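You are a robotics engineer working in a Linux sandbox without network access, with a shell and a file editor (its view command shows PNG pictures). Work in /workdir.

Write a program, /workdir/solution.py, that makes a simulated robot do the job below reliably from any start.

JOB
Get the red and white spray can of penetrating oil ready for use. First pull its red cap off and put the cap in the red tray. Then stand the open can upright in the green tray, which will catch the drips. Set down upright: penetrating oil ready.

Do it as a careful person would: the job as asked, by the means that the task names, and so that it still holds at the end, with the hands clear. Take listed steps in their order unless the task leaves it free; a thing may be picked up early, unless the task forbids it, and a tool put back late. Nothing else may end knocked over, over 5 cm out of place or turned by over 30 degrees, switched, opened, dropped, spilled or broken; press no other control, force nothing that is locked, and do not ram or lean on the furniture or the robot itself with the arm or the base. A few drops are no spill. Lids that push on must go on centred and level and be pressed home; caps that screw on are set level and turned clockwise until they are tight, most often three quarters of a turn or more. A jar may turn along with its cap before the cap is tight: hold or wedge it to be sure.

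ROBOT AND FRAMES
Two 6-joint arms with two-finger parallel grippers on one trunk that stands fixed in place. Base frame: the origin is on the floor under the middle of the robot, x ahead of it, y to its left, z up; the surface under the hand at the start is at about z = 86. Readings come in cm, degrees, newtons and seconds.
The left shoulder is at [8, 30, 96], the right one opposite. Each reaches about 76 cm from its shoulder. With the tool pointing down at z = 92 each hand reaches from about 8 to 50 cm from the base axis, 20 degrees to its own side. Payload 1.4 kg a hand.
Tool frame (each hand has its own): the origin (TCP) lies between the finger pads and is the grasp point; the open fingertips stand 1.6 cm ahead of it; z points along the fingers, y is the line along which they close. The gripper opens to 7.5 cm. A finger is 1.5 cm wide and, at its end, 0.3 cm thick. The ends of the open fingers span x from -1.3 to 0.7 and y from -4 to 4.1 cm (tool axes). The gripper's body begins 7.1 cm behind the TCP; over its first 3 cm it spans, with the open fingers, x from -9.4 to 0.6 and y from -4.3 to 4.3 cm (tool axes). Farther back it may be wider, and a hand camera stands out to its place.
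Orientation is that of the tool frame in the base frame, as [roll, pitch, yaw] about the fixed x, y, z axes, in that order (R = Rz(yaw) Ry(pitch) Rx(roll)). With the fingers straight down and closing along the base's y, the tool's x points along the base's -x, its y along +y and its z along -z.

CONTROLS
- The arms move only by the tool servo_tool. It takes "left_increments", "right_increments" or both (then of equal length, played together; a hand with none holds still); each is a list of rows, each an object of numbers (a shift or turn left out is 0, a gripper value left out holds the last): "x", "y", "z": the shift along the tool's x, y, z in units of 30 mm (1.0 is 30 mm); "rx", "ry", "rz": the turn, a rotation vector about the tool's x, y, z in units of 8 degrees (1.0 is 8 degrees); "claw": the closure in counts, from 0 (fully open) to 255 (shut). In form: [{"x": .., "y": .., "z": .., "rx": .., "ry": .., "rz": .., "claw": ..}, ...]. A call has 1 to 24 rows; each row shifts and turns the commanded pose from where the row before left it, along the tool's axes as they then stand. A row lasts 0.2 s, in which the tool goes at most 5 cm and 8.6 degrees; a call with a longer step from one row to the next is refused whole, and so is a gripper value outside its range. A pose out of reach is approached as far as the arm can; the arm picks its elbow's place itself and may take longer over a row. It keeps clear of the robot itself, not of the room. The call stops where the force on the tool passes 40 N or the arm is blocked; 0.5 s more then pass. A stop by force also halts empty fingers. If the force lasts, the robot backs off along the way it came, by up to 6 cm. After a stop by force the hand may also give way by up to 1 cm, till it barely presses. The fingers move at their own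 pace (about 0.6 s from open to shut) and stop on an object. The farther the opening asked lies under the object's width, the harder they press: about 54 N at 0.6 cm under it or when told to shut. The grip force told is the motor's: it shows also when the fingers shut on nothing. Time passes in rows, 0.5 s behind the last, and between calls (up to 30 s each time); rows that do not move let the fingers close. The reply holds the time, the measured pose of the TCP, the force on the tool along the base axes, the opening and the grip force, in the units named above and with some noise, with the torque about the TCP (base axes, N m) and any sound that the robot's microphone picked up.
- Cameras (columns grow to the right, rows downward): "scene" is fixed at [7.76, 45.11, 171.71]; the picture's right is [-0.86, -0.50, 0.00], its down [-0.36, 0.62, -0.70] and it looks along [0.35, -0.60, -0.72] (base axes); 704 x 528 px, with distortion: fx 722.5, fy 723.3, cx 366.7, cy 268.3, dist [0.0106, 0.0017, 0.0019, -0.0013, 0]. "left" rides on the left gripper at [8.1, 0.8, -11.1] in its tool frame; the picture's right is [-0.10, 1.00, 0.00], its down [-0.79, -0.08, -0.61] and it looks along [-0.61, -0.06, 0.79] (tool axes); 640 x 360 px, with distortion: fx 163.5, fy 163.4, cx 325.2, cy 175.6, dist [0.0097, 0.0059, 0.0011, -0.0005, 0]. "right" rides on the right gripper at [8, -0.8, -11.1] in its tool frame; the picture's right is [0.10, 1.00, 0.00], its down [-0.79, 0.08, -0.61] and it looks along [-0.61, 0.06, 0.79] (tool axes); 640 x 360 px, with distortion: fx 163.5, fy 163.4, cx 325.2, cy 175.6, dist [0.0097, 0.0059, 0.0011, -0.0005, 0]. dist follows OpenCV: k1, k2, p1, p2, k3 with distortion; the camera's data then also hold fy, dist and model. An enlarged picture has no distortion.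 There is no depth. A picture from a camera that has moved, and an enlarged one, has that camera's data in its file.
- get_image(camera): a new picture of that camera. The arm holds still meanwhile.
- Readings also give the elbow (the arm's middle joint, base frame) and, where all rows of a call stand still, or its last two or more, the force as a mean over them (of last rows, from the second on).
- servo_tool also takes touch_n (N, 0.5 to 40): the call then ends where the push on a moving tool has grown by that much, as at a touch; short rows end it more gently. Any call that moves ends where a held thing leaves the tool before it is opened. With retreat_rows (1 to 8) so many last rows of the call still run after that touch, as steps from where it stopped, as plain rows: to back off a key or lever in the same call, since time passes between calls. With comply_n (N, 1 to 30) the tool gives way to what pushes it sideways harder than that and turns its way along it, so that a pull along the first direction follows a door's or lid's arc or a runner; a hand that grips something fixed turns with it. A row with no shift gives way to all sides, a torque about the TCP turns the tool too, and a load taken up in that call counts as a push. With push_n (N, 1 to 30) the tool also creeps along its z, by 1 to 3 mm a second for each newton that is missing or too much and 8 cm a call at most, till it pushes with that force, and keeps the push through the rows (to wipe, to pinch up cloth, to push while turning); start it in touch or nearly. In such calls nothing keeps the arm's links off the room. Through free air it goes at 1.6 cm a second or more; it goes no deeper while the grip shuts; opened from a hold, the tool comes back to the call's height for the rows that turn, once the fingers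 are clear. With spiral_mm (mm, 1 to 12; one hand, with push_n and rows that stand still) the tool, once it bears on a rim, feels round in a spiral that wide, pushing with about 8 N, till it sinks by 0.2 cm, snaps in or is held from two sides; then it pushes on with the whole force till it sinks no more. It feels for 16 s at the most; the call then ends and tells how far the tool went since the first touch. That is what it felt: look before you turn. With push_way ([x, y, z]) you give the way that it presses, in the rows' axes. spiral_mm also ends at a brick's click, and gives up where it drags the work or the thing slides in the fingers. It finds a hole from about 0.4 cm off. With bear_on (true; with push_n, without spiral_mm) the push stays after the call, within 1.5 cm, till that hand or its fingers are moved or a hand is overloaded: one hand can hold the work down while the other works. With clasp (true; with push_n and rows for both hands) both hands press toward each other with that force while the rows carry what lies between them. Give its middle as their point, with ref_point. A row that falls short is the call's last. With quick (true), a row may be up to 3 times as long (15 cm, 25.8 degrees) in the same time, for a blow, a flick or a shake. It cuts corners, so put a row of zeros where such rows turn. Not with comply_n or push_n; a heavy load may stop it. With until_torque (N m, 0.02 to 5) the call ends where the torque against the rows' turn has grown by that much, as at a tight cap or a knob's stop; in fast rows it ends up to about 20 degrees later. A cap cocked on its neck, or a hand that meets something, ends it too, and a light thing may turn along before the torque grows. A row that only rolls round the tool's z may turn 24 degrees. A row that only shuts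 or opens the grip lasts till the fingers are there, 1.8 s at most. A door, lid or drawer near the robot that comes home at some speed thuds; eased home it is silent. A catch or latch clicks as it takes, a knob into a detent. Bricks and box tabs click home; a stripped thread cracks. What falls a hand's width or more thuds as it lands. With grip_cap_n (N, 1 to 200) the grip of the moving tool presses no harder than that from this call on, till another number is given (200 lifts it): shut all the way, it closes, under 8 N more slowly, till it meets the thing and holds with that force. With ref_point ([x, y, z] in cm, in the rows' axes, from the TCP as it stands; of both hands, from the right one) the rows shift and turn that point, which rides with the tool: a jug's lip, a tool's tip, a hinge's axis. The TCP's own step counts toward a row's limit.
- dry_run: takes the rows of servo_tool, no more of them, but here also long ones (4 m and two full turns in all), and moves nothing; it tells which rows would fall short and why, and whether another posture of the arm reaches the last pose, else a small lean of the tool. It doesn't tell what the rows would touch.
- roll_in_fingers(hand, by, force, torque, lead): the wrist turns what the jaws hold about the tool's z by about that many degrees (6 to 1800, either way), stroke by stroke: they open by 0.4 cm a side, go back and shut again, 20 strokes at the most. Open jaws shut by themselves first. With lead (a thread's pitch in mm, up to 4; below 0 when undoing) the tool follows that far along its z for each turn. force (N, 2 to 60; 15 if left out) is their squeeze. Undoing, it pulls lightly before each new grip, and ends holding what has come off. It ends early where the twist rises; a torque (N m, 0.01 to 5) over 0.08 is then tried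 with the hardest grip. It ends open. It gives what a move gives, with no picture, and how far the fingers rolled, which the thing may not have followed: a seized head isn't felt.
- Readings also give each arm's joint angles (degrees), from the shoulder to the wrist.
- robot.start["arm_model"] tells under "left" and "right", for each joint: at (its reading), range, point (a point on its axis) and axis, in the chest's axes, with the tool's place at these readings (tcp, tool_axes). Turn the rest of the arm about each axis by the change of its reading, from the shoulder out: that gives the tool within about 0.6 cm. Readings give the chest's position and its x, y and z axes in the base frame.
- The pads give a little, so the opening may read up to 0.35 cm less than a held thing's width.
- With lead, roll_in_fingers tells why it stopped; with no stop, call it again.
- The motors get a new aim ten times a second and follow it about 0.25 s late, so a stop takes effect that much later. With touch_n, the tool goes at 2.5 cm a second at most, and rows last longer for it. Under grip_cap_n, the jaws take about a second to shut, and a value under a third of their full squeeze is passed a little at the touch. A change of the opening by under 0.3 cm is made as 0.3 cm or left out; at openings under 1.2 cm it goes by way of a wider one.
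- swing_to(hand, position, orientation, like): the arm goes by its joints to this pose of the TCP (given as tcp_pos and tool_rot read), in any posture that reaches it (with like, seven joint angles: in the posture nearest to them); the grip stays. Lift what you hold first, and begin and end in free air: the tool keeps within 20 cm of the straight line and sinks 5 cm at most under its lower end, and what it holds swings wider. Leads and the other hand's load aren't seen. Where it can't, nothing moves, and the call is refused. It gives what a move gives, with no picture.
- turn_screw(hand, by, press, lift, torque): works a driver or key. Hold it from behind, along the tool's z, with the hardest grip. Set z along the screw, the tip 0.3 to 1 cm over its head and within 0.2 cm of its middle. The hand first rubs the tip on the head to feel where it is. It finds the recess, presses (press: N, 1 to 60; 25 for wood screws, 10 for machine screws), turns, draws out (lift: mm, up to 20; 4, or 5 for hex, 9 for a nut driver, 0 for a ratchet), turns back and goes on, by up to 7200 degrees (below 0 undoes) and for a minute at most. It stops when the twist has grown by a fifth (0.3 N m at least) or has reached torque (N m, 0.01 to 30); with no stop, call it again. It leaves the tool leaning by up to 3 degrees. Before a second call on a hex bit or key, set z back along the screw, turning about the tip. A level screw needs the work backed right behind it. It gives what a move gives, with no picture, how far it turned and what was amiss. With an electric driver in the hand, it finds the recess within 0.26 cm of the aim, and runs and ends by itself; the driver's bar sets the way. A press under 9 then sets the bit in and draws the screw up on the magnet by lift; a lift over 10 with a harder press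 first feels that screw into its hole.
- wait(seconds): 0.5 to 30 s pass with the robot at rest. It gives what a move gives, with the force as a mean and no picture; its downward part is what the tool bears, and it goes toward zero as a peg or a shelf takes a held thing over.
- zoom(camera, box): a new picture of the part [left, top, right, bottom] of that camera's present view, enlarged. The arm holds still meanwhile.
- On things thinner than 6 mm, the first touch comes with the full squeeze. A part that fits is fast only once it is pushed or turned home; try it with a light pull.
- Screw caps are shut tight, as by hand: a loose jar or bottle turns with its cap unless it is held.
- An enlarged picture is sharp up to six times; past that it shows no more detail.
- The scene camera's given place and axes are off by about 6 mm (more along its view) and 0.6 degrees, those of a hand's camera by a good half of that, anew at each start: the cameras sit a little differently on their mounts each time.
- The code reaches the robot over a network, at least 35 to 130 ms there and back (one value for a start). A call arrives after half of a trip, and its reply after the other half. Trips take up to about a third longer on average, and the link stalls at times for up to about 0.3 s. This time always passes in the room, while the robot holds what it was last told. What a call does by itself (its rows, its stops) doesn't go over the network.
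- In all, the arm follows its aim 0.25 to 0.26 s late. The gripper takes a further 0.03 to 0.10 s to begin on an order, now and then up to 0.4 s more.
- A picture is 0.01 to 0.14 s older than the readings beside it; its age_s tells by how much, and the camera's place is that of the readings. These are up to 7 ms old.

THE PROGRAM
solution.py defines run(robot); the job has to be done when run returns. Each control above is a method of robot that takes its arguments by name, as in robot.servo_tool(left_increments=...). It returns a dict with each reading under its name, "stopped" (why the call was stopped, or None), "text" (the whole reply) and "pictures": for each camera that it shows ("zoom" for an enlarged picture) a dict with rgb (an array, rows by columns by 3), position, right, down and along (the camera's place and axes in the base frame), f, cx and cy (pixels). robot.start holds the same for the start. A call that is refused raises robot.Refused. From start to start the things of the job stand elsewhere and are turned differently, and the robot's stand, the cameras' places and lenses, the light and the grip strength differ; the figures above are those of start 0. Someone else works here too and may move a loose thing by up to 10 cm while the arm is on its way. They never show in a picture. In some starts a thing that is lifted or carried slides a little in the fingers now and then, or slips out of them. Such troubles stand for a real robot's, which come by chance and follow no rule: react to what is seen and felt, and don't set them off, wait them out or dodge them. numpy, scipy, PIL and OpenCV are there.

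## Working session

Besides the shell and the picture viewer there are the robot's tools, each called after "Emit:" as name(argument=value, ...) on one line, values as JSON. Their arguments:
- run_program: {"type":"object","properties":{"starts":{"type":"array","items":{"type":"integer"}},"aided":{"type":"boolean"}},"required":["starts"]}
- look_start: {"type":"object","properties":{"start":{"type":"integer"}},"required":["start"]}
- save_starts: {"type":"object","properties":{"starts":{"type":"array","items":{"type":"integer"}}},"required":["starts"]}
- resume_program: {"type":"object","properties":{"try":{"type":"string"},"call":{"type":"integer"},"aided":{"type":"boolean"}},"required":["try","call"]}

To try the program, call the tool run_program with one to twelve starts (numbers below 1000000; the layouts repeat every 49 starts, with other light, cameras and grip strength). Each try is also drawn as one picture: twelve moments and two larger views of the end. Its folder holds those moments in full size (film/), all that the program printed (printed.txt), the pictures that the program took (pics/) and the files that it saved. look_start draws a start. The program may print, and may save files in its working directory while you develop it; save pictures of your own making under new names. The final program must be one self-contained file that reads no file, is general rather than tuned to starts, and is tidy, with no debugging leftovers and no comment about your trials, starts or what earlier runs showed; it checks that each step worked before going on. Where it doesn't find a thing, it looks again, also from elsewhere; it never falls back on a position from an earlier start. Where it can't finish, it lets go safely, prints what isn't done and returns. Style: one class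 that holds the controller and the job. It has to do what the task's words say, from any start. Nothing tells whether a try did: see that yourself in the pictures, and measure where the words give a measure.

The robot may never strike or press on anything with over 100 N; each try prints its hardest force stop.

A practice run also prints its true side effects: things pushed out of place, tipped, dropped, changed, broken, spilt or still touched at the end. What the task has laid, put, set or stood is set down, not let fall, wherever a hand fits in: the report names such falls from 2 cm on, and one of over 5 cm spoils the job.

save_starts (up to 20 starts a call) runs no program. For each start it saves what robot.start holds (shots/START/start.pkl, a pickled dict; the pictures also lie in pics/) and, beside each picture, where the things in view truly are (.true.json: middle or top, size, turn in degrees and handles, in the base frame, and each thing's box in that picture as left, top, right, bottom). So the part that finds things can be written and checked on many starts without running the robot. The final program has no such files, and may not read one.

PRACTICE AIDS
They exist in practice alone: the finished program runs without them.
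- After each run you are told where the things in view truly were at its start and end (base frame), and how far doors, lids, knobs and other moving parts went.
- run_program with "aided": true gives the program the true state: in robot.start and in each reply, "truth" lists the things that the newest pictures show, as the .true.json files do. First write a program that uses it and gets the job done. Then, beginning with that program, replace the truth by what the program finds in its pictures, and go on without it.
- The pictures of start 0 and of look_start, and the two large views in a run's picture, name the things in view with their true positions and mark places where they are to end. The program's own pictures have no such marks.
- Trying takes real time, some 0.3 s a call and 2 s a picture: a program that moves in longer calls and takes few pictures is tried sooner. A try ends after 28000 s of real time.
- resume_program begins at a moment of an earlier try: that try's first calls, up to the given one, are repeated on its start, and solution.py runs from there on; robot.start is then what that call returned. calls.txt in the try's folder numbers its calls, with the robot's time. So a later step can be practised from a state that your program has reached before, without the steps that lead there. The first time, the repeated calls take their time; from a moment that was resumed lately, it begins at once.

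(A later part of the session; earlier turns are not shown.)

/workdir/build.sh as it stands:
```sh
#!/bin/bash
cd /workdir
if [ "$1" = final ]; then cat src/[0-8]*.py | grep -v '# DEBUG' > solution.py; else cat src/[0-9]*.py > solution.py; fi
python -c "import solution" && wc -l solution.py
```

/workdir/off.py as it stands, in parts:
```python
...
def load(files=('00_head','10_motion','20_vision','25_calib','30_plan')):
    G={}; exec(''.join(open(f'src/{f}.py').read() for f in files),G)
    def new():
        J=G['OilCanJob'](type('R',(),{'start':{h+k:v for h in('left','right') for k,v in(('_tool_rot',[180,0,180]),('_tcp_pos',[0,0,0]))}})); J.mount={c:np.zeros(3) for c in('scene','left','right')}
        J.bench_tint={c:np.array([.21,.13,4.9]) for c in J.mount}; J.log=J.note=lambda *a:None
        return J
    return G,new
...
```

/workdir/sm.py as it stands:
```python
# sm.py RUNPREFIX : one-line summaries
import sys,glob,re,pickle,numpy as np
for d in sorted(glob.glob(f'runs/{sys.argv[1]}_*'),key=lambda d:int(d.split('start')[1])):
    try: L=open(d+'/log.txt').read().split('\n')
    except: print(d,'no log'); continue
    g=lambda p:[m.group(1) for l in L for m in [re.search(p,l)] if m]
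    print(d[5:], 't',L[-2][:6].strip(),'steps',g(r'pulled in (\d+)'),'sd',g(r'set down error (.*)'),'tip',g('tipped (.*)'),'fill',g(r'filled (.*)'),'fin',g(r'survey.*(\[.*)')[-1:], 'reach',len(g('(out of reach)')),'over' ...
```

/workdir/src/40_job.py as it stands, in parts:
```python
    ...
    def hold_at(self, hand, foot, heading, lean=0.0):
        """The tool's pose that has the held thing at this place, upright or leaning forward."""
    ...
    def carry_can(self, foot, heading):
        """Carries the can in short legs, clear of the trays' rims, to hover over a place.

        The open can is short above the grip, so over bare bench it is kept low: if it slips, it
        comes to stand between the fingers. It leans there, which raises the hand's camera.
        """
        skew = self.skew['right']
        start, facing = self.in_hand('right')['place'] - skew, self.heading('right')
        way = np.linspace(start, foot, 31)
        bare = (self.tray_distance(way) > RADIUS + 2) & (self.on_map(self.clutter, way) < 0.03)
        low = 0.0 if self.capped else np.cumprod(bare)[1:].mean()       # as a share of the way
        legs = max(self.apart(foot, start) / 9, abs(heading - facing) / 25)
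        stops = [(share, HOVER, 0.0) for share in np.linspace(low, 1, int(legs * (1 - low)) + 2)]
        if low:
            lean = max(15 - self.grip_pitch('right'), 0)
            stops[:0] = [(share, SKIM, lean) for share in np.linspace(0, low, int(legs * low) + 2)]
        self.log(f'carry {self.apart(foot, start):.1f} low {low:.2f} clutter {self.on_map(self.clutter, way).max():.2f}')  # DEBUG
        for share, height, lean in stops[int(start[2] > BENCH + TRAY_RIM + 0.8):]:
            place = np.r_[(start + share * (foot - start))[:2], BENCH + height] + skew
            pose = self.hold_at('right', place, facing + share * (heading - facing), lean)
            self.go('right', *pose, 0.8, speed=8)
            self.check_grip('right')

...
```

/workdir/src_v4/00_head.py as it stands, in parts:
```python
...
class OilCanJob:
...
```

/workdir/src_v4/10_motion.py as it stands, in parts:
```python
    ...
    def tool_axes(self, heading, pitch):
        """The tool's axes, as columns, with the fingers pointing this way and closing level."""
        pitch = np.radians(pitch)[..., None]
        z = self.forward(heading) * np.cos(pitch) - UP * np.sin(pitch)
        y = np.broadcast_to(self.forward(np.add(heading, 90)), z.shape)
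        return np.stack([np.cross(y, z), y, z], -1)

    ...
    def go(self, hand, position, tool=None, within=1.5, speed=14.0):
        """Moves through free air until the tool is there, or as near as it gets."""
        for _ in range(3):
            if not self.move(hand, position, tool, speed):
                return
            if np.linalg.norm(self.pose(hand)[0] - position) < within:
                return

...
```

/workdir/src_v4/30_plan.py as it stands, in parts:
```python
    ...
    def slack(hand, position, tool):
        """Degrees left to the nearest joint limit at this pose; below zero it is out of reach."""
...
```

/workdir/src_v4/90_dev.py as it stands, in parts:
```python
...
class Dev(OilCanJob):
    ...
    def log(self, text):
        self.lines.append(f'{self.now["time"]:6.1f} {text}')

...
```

```bash
cd /workdir && echo == 22; awk '/put right/{f=1} f{print}' runs/040_start22/log.txt | grep -v 'scene red' | cut -c1-190; echo == 36; grep -B8 'SETBACK' runs/040_start36/log.txt | cut -c1-190
```

```text
== 22
 130.2 put right 0.30 at 60.0
 130.2 carry 23.9 low 0.50 clutter 0.01
 131.5 c106 r [59.03  8.36 96.  ] h95 p11 r-2 e[-0.07 -0.42 -1.86] L[0.19 0.29 1.27] F[-3. -2.  0.] gap 6.5 g57  ['right hand out of reach, approached as far as the arm can: row 2 (row 2: th
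 132.3 c107 r [58.95  8.28 96.  ] h94 p12 r-2 e[-0.15 -0.5  -1.86] L[0.21 0.22 1.86] F[-4. -2.  1.] gap 6.5 g56  ['right hand out of reach, approached as far as the arm can: row 1 (row 1: th
 133.1 c108 r [58.93  8.3  96.08] h94 p11 r-2 e[-0.17 -0.48 -1.78] L[0.31 0.28 1.78] F[5. 3. 0.] gap 6.5 g57  ['right hand out of reach, approached as far as the arm can: row 1 (row 1: the a
 133.1   #29 right open can [59.25  8.92 87.72] up [-2.2  3.3] seen 0.61 score None err [0.15 0.52 1.52] tilt 5
 133.1 grip right: red 1.00 moved [ 0.39 -0.06 -0.07]
 134.8 c110 r [58.73  2.38 95.95] h86 p16 r2 e[-0.36  0.12 -2.01] L[ 0.52 -0.33  1.92] F[10.  3. -2.] gap 6.5 g57  
 136.0 c111 r [58.94  2.14 96.1 ] h86 p15 r3 e[-0.15 -0.12 -1.86] L[ 0.67 -0.21  3.78] F[ 4.  2. -4.] gap 6.5 g57  
 137.2 c112 r [59.32  2.17 97.22] h86 p14 r1 e[ 0.23 -0.09 -0.74] L[ 0.44 -0.12  4.52] F[-0.  1. -5.] gap 6.5 g57  
 137.2   #30 right open can [59.23  2.5  88.78] up [1.4 6.8] seen 0.58 score None err [-0.37 -0.4   1.18] tilt 8
 137.2 grip right: red 1.00 moved [ 0.16  0.06 -0.05]
 138.8 c114 r [59.09 -3.68 99.1 ] h78 p13 r-1 e[-0.02  0.02  1.14] L[ 0.47 -0.13  3.38] F[ 7.  1. -4.] gap 6.5 g56  
 140.0 c115 r [59.05 -3.75 98.28] h77 p14 r-1 e[-0.06 -0.05  0.32] L[ 0.53 -0.08  3.06] F[ 6.  0. -3.] gap 6.5 g57  
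 140.0   #31 right open can [59.28 -3.31 89.81] up [0.5 6.2] seen 0.53 score None err [-0.22 -0.31  1.01] tilt 7
 140.0 grip right: red 1.00 moved [ 0.2   0.03 -0.08]
 141.3 c117 r [59.25 -4.42 99.85] h76 p8 r0 e[ 0.32  0.13 -0.44] L[ 0.21 -0.21  3.5 ] F[ 7.  2. -4.] gap 6.5 g57  
 141.3   #32 right open can [59.58 -3.49 91.55] up [-0.3  0.4] seen 0.45 score None err [-0.22  0.11  1.15] tilt 3
 141.3 grip right: red 1.00 moved [-0.07 -0.07  0.03]
 143.0 c119 r [ 58.62 -10.32 100.74] h69 p7 r-0 e[-0.21  0.15  0.45] L[ 0.41 -0.36  3.05] F[ 6.  1. -3.] gap 6.5 g57  
 143.0   #33 right open can [59.16 -9.14 92.42] up [-0.5 -0.2] seen 0.58 score None err [-0.14  0.36  1.02] tilt 2
 143.0 grip right: red 1.00 moved [ 0.13  0.03 -0.01]
 144.7 c121 r [ 58.72 -16.34 100.38] h60 p8 r-1 e[-0.02  0.02  0.09] L[ 0.43 -0.37  2.96] F[ 5.  0. -4.] gap 6.5 g57  
 144.7   #34 right open can [ 59.27 -15.58  92.14] up [-0.6  0.3] seen 0.58 score None err [-0.13  0.02  1.14] tilt 2
 144.7 grip right: red 1.00 moved [-0.11  0.08  0.09]
 144.7   #35 scene green [ 58.59 -18.87  86.  ] up [-0. -0.] seen 0.73 score 0.62 err [-1.11 -0.67 -0.  ]
 144.7   #35 scene open can [ 58.36 -16.32  90.78] up [0. 0.] seen 0.56 score 0.85 err [-1.04 -0.72 -0.22] tilt 2
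 144.7 put right 0.38 at 55.0
 144.7 carry 2.6 low 0.00 clutter 0.00
 146.3 c124 r [ 58.84 -18.9  100.25] h55 p8 r-0 e[-0.06  0.02 -0.04] L[ 0.5  -0.39  3.  ] F[ 6.  0. -3.] gap 6.5 g56  
 146.3   #36 right open can [ 59.31 -18.35  91.98] up [-0.5  0. ] seen 0.52 score None err [-0.29 -0.15  1.08] tilt 2
 146.3 grip right: red 1.00 moved [-0.36  0.08  0.05]
 146.3   #37 scene green [ 58.57 -18.86  86.  ] up [ 0. -0.] seen 0.78 score 0.72 err [-1.13 -0.66 -0.  ]
 146.3   #37 scene open can [ 58.34 -18.91  90.66] up [0. 0.] seen 0.47 score 0.86 err [-1.26 -0.71 -0.24] tilt 2
 148.2 c127 r [ 58.96 -19.03 100.44] h55 p7 r-1 e[-0.13 -0.12  1.39] L[ 0.62 -0.27  1.61] F[ 0.  0. -1.] gap 6.5 g57  
 149.6 c128 r [ 59.04 -19.    99.25] h55 p8 r-0 e[-0.05 -0.09  0.01] L[ 0.67 -0.17  1.6 ] F[-1.  0. -2.] gap 6.5 g57  
 150.9 c129 r [ 59.02 -18.96  98.11] h55 p8 r-0 e[-0.07 -0.05  0.06] L[ 0.73 -0.12  1.54] F[-3.  0. -1.] gap 6.5 g57  
 152.3 c130 r [ 59.06 -18.94  97.03] h55 p8 r0 e[-0.03 -0.03  0.12] L[ 0.76 -0.09  1.42] F[ 0. -1. -1.] gap 6.5 g57  
 153.7 c131 r [ 59.05 -18.84  95.77] h55 p8 r0 e[-0.04  0.07 -0.06] L[ 0.8  -0.15  1.48] F[-4. -0. -2.] gap 6.5 g57  
 155.1 c132 r [ 59.35 -18.93  95.59] h55 p7 r-2 e[ 0.26 -0.02  1.02] L[ 0.53 -0.13  0.46] F[-1. -0.  1.] gap 6.5 g57  
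 156.4 c133 r [ 59.31 -18.91  95.52] h55 p6 r-2 e[ 0.22 -0.    1.13] L[ 0.31 -0.12 -0.67] F[-1.  0.  2.] gap 6.5 g56  
 157.9 c134 r [ 59.32 -18.9   95.47] h55 p6 r-2 e[0.23 0.01 1.15] L[ 0.07 -0.13 -1.82] F[-4.  2.  1.] gap 6.5 g57  
 159.1 c135 r [ 59.24 -18.76  95.59] h55 p7 r-3 L[ 0.08 -0.14 -0.12] F[ 4.  1. -2.] gap 6.5 g57  
 159.1 set down error [ 0.5   0.07 -0.37]
 160.5 c136 r [ 59.09 -18.8   95.26] h55 p7 r-2 F[ 3.  0. -1.] gap 7.49 g0  
 161.8 c137 r [ 58.61 -19.13  96.88] h55 p8 r-2 e[-0.2   0.08 -0.58] F[ 2.  1. -4.] gap 7.49 g0  
 163.6 c138 r [ 57.36 -21.65  98.75] h55 p7 r-2 e[0.26 0.03 0.29] F[ 5.  1. -1.] gap 7.49 g0  
 165.2 c139 r [ 53.07 -26.93 101.5 ] h56 p25 r1 e[-0.34  0.1  -0.26] F[ 1.  1. -2.] gap 7.49 g0  
 168.4 c140 r [ 26.14 -32.03 104.26] h-0 p44 r-1 e[ 0.14 -0.03  0.26] F[ 2. -1. -1.] gap 7.49 g0  
 168.4   #38 scene open can [ 59.13 -19.01  86.  ] up [0. 0.] seen 0.61 score 0.94 err [-0.97 -0.81 -0.4 ]
 168.4   #38 scene green [ 58.59 -18.84  86.  ] up [-0. -0.] seen 0.69 score 0.5 err [-1.11 -0.74 -0.  ]
 168.4   #38 scene green [ 58.59 -18.84  86.  ] up [-0. -0.] seen 0.68 score 0.49 err [-1.11 -0.74 -0.  ]
 168.4 filled 0.38
 168.4 survey capped False stowed True stood True [ 0.55 -0.16 -0.  ]
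== 36
  30.8 plan 9.0 8.3 pick 75.0 score 0.76 spot [47.35 -3.46 86.  ] stay 1.0 right 85.0 left -85.0 left pitch 27.0
  30.8 carry 0.0 low 0.00 clutter 0.00
  32.6 c25 r [47.43 -2.94 96.11] h74 p13 r5 e[-0.56 -0.3  -3.28] L[0.56 0.25 3.26] F[-0. -0. -5.] gap 6.53 g59  
  34.5 c26 r [ 48.47  -2.33 100.68] h75 p8 r-0 e[0.48 0.31 1.29] L[ 0.08 -0.06  1.97] F[-2. -0. -3.] gap 6.39 g59  
  35.6 c27 r [ 48.36  -2.49 100.64] h75 p8 r-1 e[0.37 0.15 1.25] L[-0.29 -0.21  0.72] F[ 4.  2. -0.] gap 6.39 g59  
  35.6   #11 right open can [48.61 -2.1  92.18] up [ 0.1 -0.4] seen 0.03 score None err [0.31 1.1  6.08] tilt 2
  35.6   #11 right open can [48.47 -2.13 92.18] up [-1.3  0. ] seen 0.03 score None err [0.17 1.07 6.08] tilt 2
  35.6 grip right: none
  35.6 SETBACK the load has slid in the right hand
```

```bash
cd /workdir && grep -n 'plan\|carry\|set down' runs/040_start22/log.txt | cut -c1-200; python - <<'E'
import pickle,numpy as np,solution as S
P=pickle.load(open('runs/040_start22/log.pkl','rb'))
last=None
for i,e in enumerate(P):
    for t in e['truth'] or []:
        if t['name']=='green pass tray':
            if t['centre']!=last: print(i,e['tag'],e['cam'],t['centre'],t.get('yaw'),e['read']['right_tcp_pos'])
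            last=t['centre']
class R: start={}
j=S.OilCanJob(R())
for p,h,pi in (([59.1,8.7,95.5],95,9),([59.1,8.7,97.9],95,15),([59.1,8.7,97.9],95,9),([59.1,8.7,100.3],95,9),([58.95,8.3,96],94,12)):
    print(p,h,pi,j.slack('right',np.array(p),j.tool_axes(float(h),float(pi))).round(1))
E
awk '$1>=28 && $1<=62' runs/040_start22/log.txt | grep -v 'stage\|scene red' | cut -c1-210
```

```text
36:  31.0 plan 9.0 8.3 pick 45.0 score -0.21 spot [58.5  7.  86. ] stay 0.0 right 93.0 left -67.0 left pitch 27.0
37:  31.0 carry 5.4 low 0.00 clutter 0.02
60:  54.3 set down error [ 0.25  0.34 -0.14]
138: 119.3 set down error [0.48 0.06 0.09]
151: 130.2 carry 23.9 low 0.50 clutter 0.01
179: 144.7 carry 2.6 low 0.00 clutter 0.00
195: 159.1 set down error [ 0.5   0.07 -0.37]
0 6s left [60.0, -15.5, 87.5] 72.0 [39.8, -29.96, 88.43]
30 137s right [59.7, -18.2, 87.5] 81.0 [59.32, 2.17, 97.22]
38 168s scene [59.7, -18.1, 87.5] 82.0 [26.14, -32.03, 104.26]
[59.1, 8.7, 95.5] 95 9 0.5
[59.1, 8.7, 97.9] 95 15 -9.1
[59.1, 8.7, 97.9] 95 9 -1.5
[59.1, 8.7, 100.3] 95 9 -4.0
[58.95, 8.3, 96] 94 12 -0.9
  28.9 c21 r [63.63  8.52 95.55] h45 p9 r0 e[-0.04 -0.02 -0.05] F[-6. -4.  0.] gap 7.49 g0  
  28.9   #9 right can [64.1   8.89 87.27] up [-0.2  0.1] seen 0.25 score None err [-0.5   0.29  1.27]
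  31.0 c23 r [63.69  8.5  95.55] h45 p9 r-0 F[-2. -2.  2.] gap 6.5 g57  
  31.0   #10 scene green [ 58.81 -16.18  86.  ] up [-0.  0.] seen 0.17 score 0.14 err [-1.19 -0.68  0.  ]
  31.0   #10 scene can [63.76  8.24 86.  ] up [-0.  0.] seen 0.86 score 0.9 err [-0.74 -0.46 -0.  ]
  31.0 plan 9.0 8.3 pick 45.0 score -0.21 spot [58.5  7.  86. ] stay 0.0 right 93.0 left -67.0 left pitch 27.0
  31.0 carry 5.4 low 0.00 clutter 0.02
  32.9 c25 r [63.47  8.38 96.04] h45 p13 r1 e[-0.22 -0.12 -4.21] L[0.16 0.14 4.21] F[-0.  0. -4.] gap 6.5 g57  
  34.2 c26 r [63.45  8.39 97.89] h45 p13 r1 e[-0.24 -0.11 -2.36] L[0.4  0.25 6.57] F[-8. -6. -6.] gap 6.5 g57  
  35.4 c27 r [63.87  8.58 99.77] h45 p10 r-0 e[ 0.18  0.08 -0.48] L[0.22 0.17 7.05] F[-1. -0. -5.] gap 6.5 g57  
  35.4   #11 right open can [64.44  9.11 91.51] up [-0.9 -0.6] seen 0.52 score None err [-0.26  0.31  1.71] tilt 1
  35.4 grip right: red 1.00 moved [ 0.32 -0.01  0.02]
  37.3 c29 r [ 61.18   8.14 103.48] h68 p4 r2 e[-0.07  0.4   3.23] L[ 0.29 -0.23  3.82] F[-8. -3. -4.] gap 6.5 g58  
  38.7 c30 r [ 61.06   7.73 101.21] h70 p8 r-0 e[-0.19 -0.01  0.96] L[ 0.49 -0.22  2.86] F[-1. -1. -2.] gap 6.5 g57  
  39.9 c31 r [ 61.15   7.71 100.16] h69 p9 r0 e[-0.1  -0.03 -0.09] L[ 0.59 -0.18  2.95] F[-12.  -5.  -3.] gap 6.5 g58  
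  39.9   #12 right open can [61.5   8.53 91.91] up [-0.4 -1.2] seen 0.45 score None err [-0.2   0.03  1.31] tilt 1
  39.9 grip right: red 0.92 moved [ 0.33 -0.04  0.03]
  41.8 c33 r [ 59.33   7.2  100.21] h92 p7 r1 e[ 0.47  0.13 -0.04] L[ 0.12 -0.31  2.99] F[-14.  -4.  -6.] gap 6.5 g58  
  41.8   #13 right open can [59.25  8.23 92.  ] up [ 1.  -2.9] seen 0.52 score None err [-0.45  0.13  1.3 ] tilt 3
  41.8 grip right: red 0.91 moved [ 0.23 -0.01  0.04]
  43.2 c35 r [58.96  7.03 99.61] h93 p9 r-1 e[ 0.1  -0.04  0.6 ] L[ 0.01 -0.27  2.39] F[-3. -1. -3.] gap 6.5 g56  
  44.6 c36 r [58.92  6.94 98.06] h93 p9 r0 e[ 0.06 -0.13 -0.35] L[-0.05 -0.13  2.74] F[ 4.  1. -0.] gap 6.5 g57  
  46.0 c37 r [58.78  7.03 95.69] h93 p9 r1 e[-0.08 -0.04 -1.17] L[ 0.03 -0.09  3.91] F[ 5.  2. -4.] gap 6.5 g56  
  47.4 c38 r [58.83  7.09 95.57] h93 p8 r-1 e[-0.03  0.02  1.08] L[ 0.05 -0.11  2.83] F[ 7.  2. -2.] gap 6.5 g57  
  48.8 c39 r [58.83  7.06 95.5 ] h94 p8 r-1 e[-0.03 -0.01  1.13] L[ 0.08 -0.09  1.7 ] F[ 8.  3. -0.] gap 6.5 g56  
  50.1 c40 r [58.81  7.18 95.44] h94 p8 r-2 e[-0.05  0.11  1.14] L[ 0.12 -0.2   0.56] F[7. 2. 1.] gap 6.5 g57  
  51.5 c41 r [58.84  7.09 95.34] h94 p8 r-1 e[-0.02  0.02  1.1 ] L[ 0.14 -0.22 -0.54] F[-8. -3.  1.] gap 6.5 g57  
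  53.0 c42 r [58.88  7.19 95.26] h93 p8 r-1 e[0.02 0.12 1.12] L[ 0.12 -0.33 -1.66] F[-5. -3.  4.] gap 6.5 g57  
  54.3 c43 r [58.91  7.34 95.4 ] h93 p8 r-1 L[-0.03 -0.15 -0.14] F[12.  2.  2.] gap 6.5 g57  
  54.3 set down error [ 0.25  0.34 -0.14]
  54.3   #14 right open can [59.08  8.2  87.19] up [-0.7 -1.6] seen 0.53 score None err [-0.32  0.2   1.19] tilt 1
  54.3 grip right: red 0.91 moved [0.23 0.01 0.06]
  54.3   #15 scene green [ 58.95 -16.06  86.  ] up [-0. -0.] seen 0.37 score 0.56 err [-1.05 -0.56 -0.  ]
  54.3   #15 scene can [58.65  7.49 85.86] up [ 0. -0.] seen 0.85 score 1.0 err [-0.75 -0.51 -0.14] tilt 1
  55.9 c46 r [58.85  7.42 95.31] h94 p8 r-2 e[-0.06  0.08  0.91] L[ 0.03 -0.23 -1.05] F[8. 2. 4.] gap 6.5 g57  
  57.1 c47 r [58.88  7.32 95.23] h94 p8 r-2 e[-0.03 -0.02  0.92] L[ 0.06 -0.21 -1.97] F[-1. -0.  5.] gap 6.5 g57  
  58.3 c48 r [58.85  7.41 95.18] h94 p8 r-2 e[-0.06  0.07  0.95] L[ 0.12 -0.28 -2.92] F[-2. -2.  7.] gap 6.5 g57  
  61.9 c49 l [ 53.16  19.92 107.01] h-67 p27 r-0 e[-0.22  0.   -0.25] F[-6. -2. -3.] gap 7.49 g0  
  61.9   #16 left can [59.86  6.72 85.54] up [-1.5  0.4] seen 0.64 score 0.93 err [ 0.56 -1.38 -0.46] tilt 1
```

```bash
cd /workdir && cat carry.py; grep -l 'right hand out of reach' runs/0[2-4]*/log.txt; for f in $(grep -l 'right hand out of reach' runs/0[2-4]*/log.txt); do echo $f $(grep -c 'right hand out of reach' $f) $(grep -h ' plan ' $f | head -1| cut -c1-150); done; grep -h ' plan ' runs/0[2-4]*/log.txt | awk '{for(i=1;i<=NF;i++) if($i=="score") print $(i+1)}' | sort -n | head -12 | tr '\n' ' '
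```

```text
# carry.py RUNGLOB : true heights in the open can's carry, and the green tray's true place
import sys,glob,pickle,re,numpy as np
for d in sorted(glob.glob('runs/'+sys.argv[1])):
    L=pickle.load(open(d+'/log.pkl','rb'));T=open(d+'/log.txt').read()
    t0=float(re.search(r'([\d.]+) put right',T)[1]);out=[];g0=None
    for e in L:
        tr={t['name']:t for t in e['truth'] or []}
        g=tr.get('green pass tray');c=tr.get('penetrating oil can')
        if g and g0 is None:g0=np.array(g['centre'])
        if e['read']['time']>t0 and c: out.append(f"{e['cam'][0]}{c['centre'][2]-94.1:.1f}/{c.get('tilt',0)}"+(f"[g{np.linalg.norm(g['centre']-g0):.1f}]" if g and np.linalg.norm(g['centre']-g0)>.15 else ''))
    print(d[5:],re.findall(r'carry (.*)',T)[-1:],' '.join(out))
runs/023_start31/log.txt
runs/023_start38/log.txt
runs/025_start31/log.txt
runs/026_start1/log.txt
runs/027_start101/log.txt
runs/040_start22/log.txt
runs/023_start31/log.txt 3 46.8 plan 9.0 8.3 pick 55.0 score 0.77 spot [46.5 11.5 86. ] stay 0.0 right 105.0 left -75.0 left pitch 35.0
runs/023_start38/log.txt 7 47.0 plan 9.0 8.3 pick 35.0 score 0.77 spot [48. 8.5 86. ] stay 0.0 right 101.0 left -79.0 left pitch 35.0
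runs/025_start31/log.txt 3 30.6 plan 9.0 8.3 pick 60.0 score 0.78 spot [46.5 11.5 86. ] stay 0.0 right 105.0 left -75.0 left pitch 35.0
runs/026_start1/log.txt 3 31.1 plan 9.0 8.3 pick 0.0 score 0.75 spot [46.5 11.5 86. ] stay 0.0 right 105.0 left -75.0 left pitch 35.0
runs/027_start101/log.txt 2 30.8 plan 9.0 8.3 pick 60.0 score 0.27 spot [54. 8.5 86. ] stay 0.0 right 101.0 left -79.0 left pitch 27.0
runs/040_start22/log.txt 3 31.0 plan 9.0 8.3 pick 45.0 score -0.21 spot [58.5 7. 86. ] stay 0.0 right 93.0 left -67.0 left pitch 27.0
-0.21 0.27 0.27 0.32 0.38 0.38 0.5 0.51 0.51 0.51 0.54 0.68 
```

```bash
cd /workdir && python - <<'E'
p='src/40_job.py'; s=open(p).read()
old='''            pose = self.hold_at('right', place, facing + share * (heading - facing), lean)
            self.go('right', *pose, 0.8, speed=8)
'''
new='''            poses = [self.hold_at('right', place, facing + share * (heading - facing) + turn, lean)
                     for turn in (0, -6, 6, -12, 12, -18, 18)]      # turned, it may reach farther
            reachable = max(poses, key=lambda pose: min(self.slack('right', *pose), 5))
            self.log(f'leg slack {self.slack("right", *poses[0]):.0f} {self.slack("right", *reachable):.0f}')  # DEBUG
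            self.go('right', *reachable, 0.8, speed=8)
'''
assert old in s
open(p,'w').write(s.replace(old,new))
E
./build.sh; grep -v '# DEBUG' src/40_job.py | awk 'length>100'
```

```text
1190 solution.py
```

Emit:
run_program(starts=[22,120,101,19099], aided=true)

```text
start 22: the program ran to its end; ended at 160 s after 130 calls; force stops 0; side effects: none; picture: runs/041_start22/film.png
truly, at the start (base frame, cm): penetrating oil can middle [64.6, 8.6, 94.1], turned -163.0 degrees; reject tray top [72.6, 21.7, 86.4], turned 47.0 degrees; good tray top [60.0, -15.5, 86.4], turned 72.0 degrees; green pass tray middle [60.0, -15.5, 87.5], turned 72.0 degrees; red reject tray middle [72.6, 21.7, 87.5], turned 47.0 degrees; lid middle [64.6, 8.6, 101.3], turned -163.0 degrees; pliers middle [85.3, -33.2, 86.8], turned -80.0 degrees
truly, at the end (base frame, cm): penetrating oil can middle [60.3, -15.4, 94.5], turned -147.0 degrees; reject tray top [72.7, 21.7, 86.4], turned 47.0 degrees; good tray top [60.3, -15.3, 86.4], turned 72.0 degrees; green pass tray middle [60.3, -15.3, 87.5], turned 72.0 degrees
Penetrating oil ready.

start 120: the program ran to its end; ended at 151 s after 122 calls; force stops 0; side effects: none; picture: runs/041_start120/film.png
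truly, at the start (base frame, cm): penetrating oil can middle [64.6, 8.6, 94.1], turned -163.0 degrees; reject tray top [72.6, 21.7, 86.4], turned 47.0 degrees; good tray top [60.0, -15.5, 86.4], turned 72.0 degrees; green pass tray middle [60.0, -15.5, 87.5], turned 72.0 degrees; red reject tray middle [72.6, 21.7, 87.5], turned 47.0 degrees; lid middle [64.6, 8.6, 101.3], turned -163.0 degrees; pliers middle [85.3, -33.2, 86.8], turned -80.0 degrees
truly, at the end (base frame, cm): penetrating oil can middle [60.4, -15.6, 94.5], turned -136.0 degrees; reject tray top [72.6, 21.7, 86.4], turned 47.0 degrees; good tray top [60.3, -15.5, 86.4], turned 72.0 degrees; green pass tray middle [60.3, -15.5, 87.5], turned 72.0 degrees
Penetrating oil ready.

start 101: the program ran to its end; ended at 153 s after 126 calls; force stops 0; side effects: none; picture: runs/041_start101/film.png
truly, at the start (base frame, cm): penetrating oil can middle [49.8, 3.2, 94.1], turned 36.0 degrees; reject tray top [57.2, 19.7, 86.4], turned -76.0 degrees; good tray top [53.3, -14.9, 86.4], turned 144.0 degrees; red reject tray middle [57.2, 19.7, 87.5], turned -76.0 degrees; green pass tray middle [53.3, -14.9, 87.5], turned 144.0 degrees; lid middle [49.8, 3.2, 101.3], turned 36.0 degrees; pliers middle [75.3, -23.2, 86.8], turned -80.0 degrees; scorched ring middle [76.0, 21.0, 86.3], turned -90.0 degrees; socket screw middle [73.5, 12.9, 86.5], turned -102.0 degrees; scorched ring middle [81.0, 19.8, 86.3], turned -90.0 degrees; socket screw middle [78.7, 10.4, 86.5], turned -66.0 degrees; socket screw middle [82.2, 14.8, 86.5], turned -21.0 degrees
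truly, at the end (base frame, cm): penetrating oil can middle [53.6, -14.5, 94.5], turned 30.0 degrees; reject tray top [57.6, 19.5, 86.4], turned -76.0 degrees; lid middle [57.7, 19.8, 88.7], turned 83.0 degrees; green pass tray middle [53.2, -14.5, 87.5], turned 143.0 degrees; red reject tray middle [57.6, 19.5, 87.5], turned -76.0 degrees
Penetrating oil ready.

start 19099: the program ran to its end; ended at 152 s after 127 calls; force stops 0; side effects: none; picture: runs/041_start19099/film.png
truly, at the start (base frame, cm): penetrating oil can middle [53.6, 4.8, 94.1], turned 154.0 degrees; reject tray top [58.6, 22.7, 86.4], turned -33.0 degrees; good tray top [44.6, -16.6, 86.4], turned -87.0 degrees; green pass tray middle [44.6, -16.6, 87.5], turned -87.0 degrees; red reject tray middle [58.6, 22.7, 87.5], turned -33.0 degrees; pliers middle [65.3, -33.2, 86.8], turned -80.0 degrees; lid middle [53.6, 4.8, 101.3], turned 154.0 degrees; insulating tape middle [67.0, -46.0, 86.9], turned -90.0 degrees; hex key middle [66.0, -10.0, 86.2], turned -82.0 degrees; scorched ring middle [66.0, 11.0, 86.3], turned -90.0 degrees; yellow clip tray middle [70.0, 47.0, 87.5], turned -90.0 degrees; steel setting disc middle [75.0, -35.0, 86.5], turned -90.0 degrees; spanner middle [72.0, -14.0, 86.4], turned -94.0 degrees; socket screw middle [63.5, 2.9, 86.5], turned -102.0 degrees; scorched ring middle [71.0, 9.8, 86.3], turned -90.0 degrees; spring clip middle [71.8, 49.2, 86.6], turned 91.0 degrees
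truly, at the end (base frame, cm): penetrating oil can middle [45.7, -16.1, 94.5], turned 165.0 degrees; reject tray top [58.9, 22.6, 86.4], turned -33.0 degrees; good tray top [45.0, -16.4, 86.4], turned -87.0 degrees; green pass tray middle [45.0, -16.4, 87.5], turned -87.0 degrees; lid middle [59.1, 22.2, 88.7], turned -125.0 degrees; red reject tray middle [58.9, 22.6, 87.5], turned -33.0 degrees; pliers middle [65.3, -33.2, 86.8], turned -80.0 degrees
truly, parts that move: ring feeder switch turns from -22 (shut) to 22 (open) degrees: -22 at the start, -22 to -22 on the way, -22 at the end; clip feeder switch turns from -22 (shut) to 22 (open) degrees: -22 at the start, -22 to -22 on the way, -22 at the end
Penetrating oil ready.
```

```bash
cd /workdir && python sm.py 041; python carry.py '041*'; for s in 22 120 101 19099; do echo $s $(grep -h 'leg slack' runs/041_start$s/log.txt | awk '{print $4"/"$5}'); grep -h 'centre near' runs/041_start$s/log.txt; done; cat runs/038_start19099/printed.txt; python - <<'E'
from PIL import Image, ImageDraw
import glob,os
ims=[]
for s in (22,120,101,19099):
    f=sorted(glob.glob(f'runs/041_start{s}/pics/*_scene.png'))[-1]
    a=Image.open(f).convert('RGB').crop((40,100,520,500)).resize((360,300)); ImageDraw.Draw(a).text((3,3),str(s),fill='yellow'); ims.append(a)
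im=Image.new('RGB',(1440,300))
for i,a in enumerate(ims): im.paste(a,(360*i,0))
im.save('v/m2.png')
E
```

```text
041_start22 t 159.5 steps ['8'] sd ['[ 0.11  0.35 -0.14]', '[0.22 0.01 0.  ]', '[ 0.6   0.3  -0.33]'] tip ['0.10 0.00 0.00 0.00 0.00'] fill ['0.35', '0.35'] fin ['[ 0.16 -0.12  0.  ]'] reach 0 over 0 
041_start101 t 153.2 steps ['6'] sd ['[ 0.39 -0.01  1.1 ]', '[ 0.63 -0.24 -0.41]', '[0.63 0.2  0.81]'] tip ['0.30 0.00 0.00 0.00 0.00'] fill ['0.60', '0.64'] fin ['[ 0.32  0.13 -0.  ]'] reach 1 over 0 
041_start120 t 151.0 steps ['4'] sd ['[ 0.54  0.07 -0.24]', '[ 0.28 -0.12  0.03]', '[ 0.62  0.01 -0.44]'] tip ['0.41 0.00 0.00 0.00 0.00'] fill ['0.36', '0.35'] fin ['[ 0.24 -0.13  0.  ]'] reach 0 over 0 
041_start19099 t 152.2 steps ['7'] sd ['[ 0.26  0.48 -0.12]', '[ 0.75 -0.2   0.47]', '[ 0.93  0.35 -0.35]'] tip ['0.61 0.00 0.00 0.00 0.00'] fill ['0.27', '0.27'] fin ['[ 0.51  0.25 -0.  ]'] reach 0 over 0 
041_start101 ['2.6 low 0.00 clutter 0.00'] r0.6/11 r1.6/9 r4.4/2 r4.6/2 r4.7/3 s4.7/3 r5.0/2 s5.0/2 s0.4/0[g0.4]
041_start120 ['22.9 low 0.00 clutter 0.10'] r4.0/4 r5.4/3 r5.5/2 r5.0/3 s5.0/3 s0.4/0[g0.3]
041_start19099 ['1.1 low 0.00 clutter 0.00'] r1.6/9 r1.8/9 r2.7/8 r5.0/2 r5.5/2 r5.0/2 s5.0/2 r4.9/3 s4.9/3 s0.4/0[g0.4]
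041_start22 ['24.0 low 0.50 clutter 0.01'] r0.5/12 r2.9/7 r3.0/7 r4.8/2 r5.1/3 r5.0/3 s5.0/3 s0.4/0[g0.4]
22 22/22 18/18 2/10 -7/8 14/14 29/29 31/31 37/37 42/42
 102.5 centre near 0.74 wide 0.74 off [0.9  0.02 5.59]
120 23/23 26/26 20/20 5/5 -1/8 21/21 35/35 43/43
  96.2 centre near 0.68 wide 0.7 off [ 0.77 -0.    5.87]
101 57/57 39/39 -3/8 -11/8 28/28 28/28 40/40 53/53 48/48
  98.2 centre near 0.58 wide 0.76 off [0.03 0.09 5.54]
19099 53/53 55/55 51/51 16/16 22/22 38/38 49/49 44/44 35/35 27/27 28/28
  98.5 centre near 0.72 wide 0.79 off [0.55 0.76 5.71]
Setback: the load has slid in the right hand.
Setback: the load has slid in the right hand.
Setback: the load has slid in the right hand.
Penetrating oil ready.
```

View /workdir/v/m2.png

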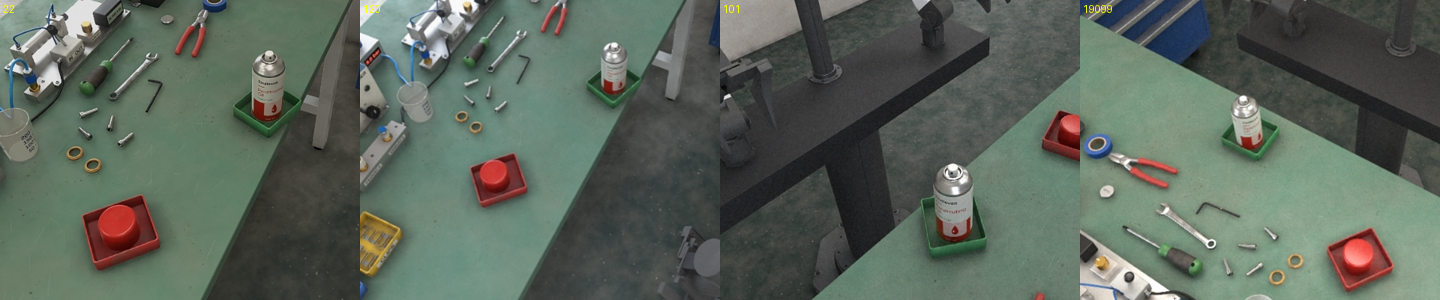

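View /workdir/runs/038_start19099/film.png

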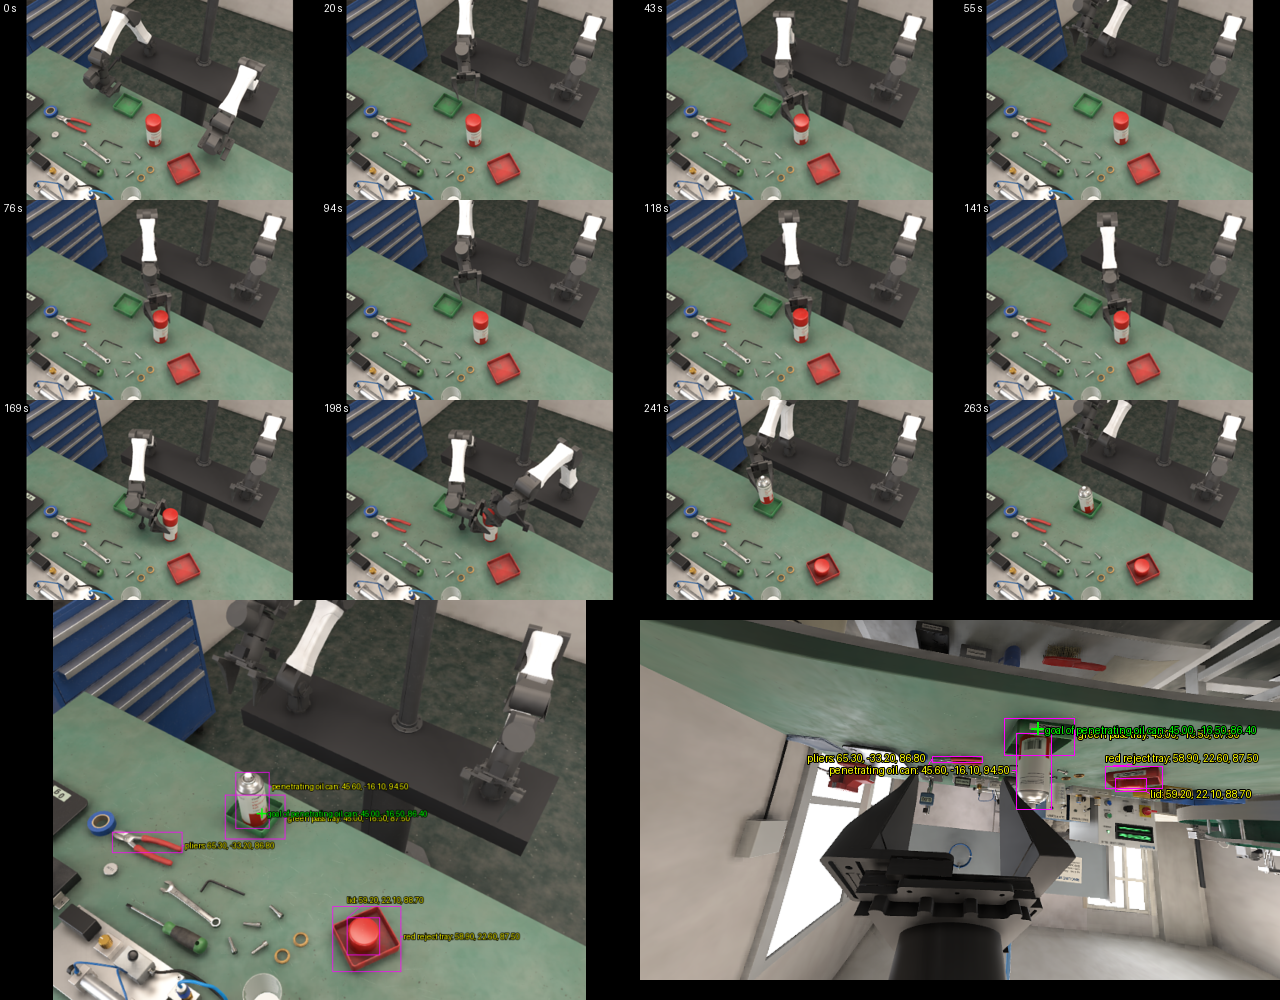

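```bash
cd /workdir && python - <<'E'
from PIL import Image, ImageDraw
import glob,os
fs=sorted(glob.glob('runs/038_start19099/pics/*.png'))
print(' '.join(os.path.basename(f)[:-4] for f in fs))
fs=[f for f in fs if f.endswith('_right.png') and 18<=int(os.path.basename(f)[:3])<=150]
W,H=200,240
im=Image.new('RGB',(W*8,H*((len(fs)+7)//8)))
for i,f in enumerate(fs):
    a=Image.open(f).convert('RGB').crop((220,0,420,240))
    ImageDraw.Draw(a).text((3,3),os.path.basename(f)[:3],fill='yellow')
    im.paste(a,(i%8*W,i//8*H))
im.save('v/m1.png')
E
```

```text
000_left 000_right 000_scene 004_zoom 009_zoom 011_scene 013_scene 014_right 016_right 018_right 021_right 023_right 025_right 027_scene 031_right 036_right 048_scene 050_scene 051_right 053_right 055_right 058_right 060_right 062_right 064_scene 068_right 081_scene 083_scene 084_right 086_right 088_right 091_right 093_right 095_right 097_scene 101_right 118_scene 120_scene 121_right 123_right 125_right 127_right 130_right 132_right 134_scene 138_right 141_right 144_right 146_right 157_right 158_scene 163_left 166_left 168_left 170_left 172_left 174_left 191_left 193_scene 195_left 197_left 204_left 211_scene 214_right 216_right 218_right 220_right 222_right 224_right 225_scene 227_right 228_scene 243_scene
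```

View /workdir/v/m1.png

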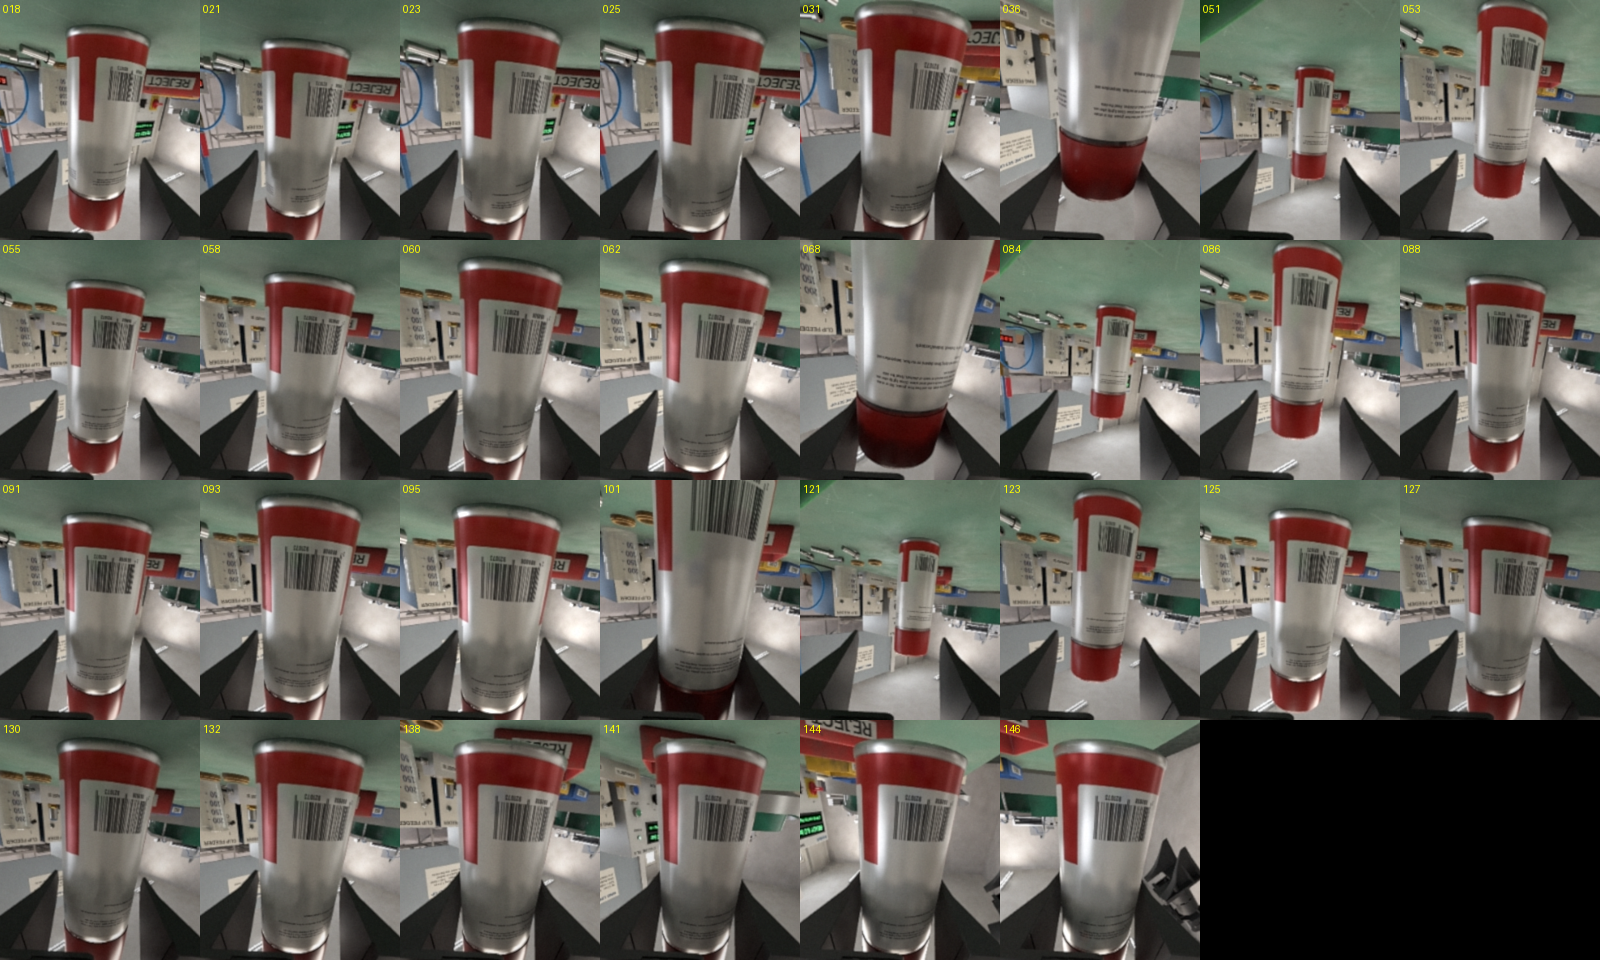

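```bash
cd /workdir && ./build.sh final && awk 'length>100' solution.py; grep -n 'self.log\|self.note(\|DEBUG\|pickle\|open(' solution.py; python -m pyflakes solution.py 2>/dev/null; cp solution.py solution_final_042.py; python -c "print([(s,s%49) for s in (20028,20063,20111,20142,20219,20238,20303,20370,20428,20442,20509,20544)])"
```

```text
1096 solution.py
[(20028, 36), (20063, 22), (20111, 21), (20142, 3), (20219, 31), (20238, 1), (20303, 17), (20370, 35), (20428, 44), (20442, 9), (20509, 27), (20544, 13)]
```

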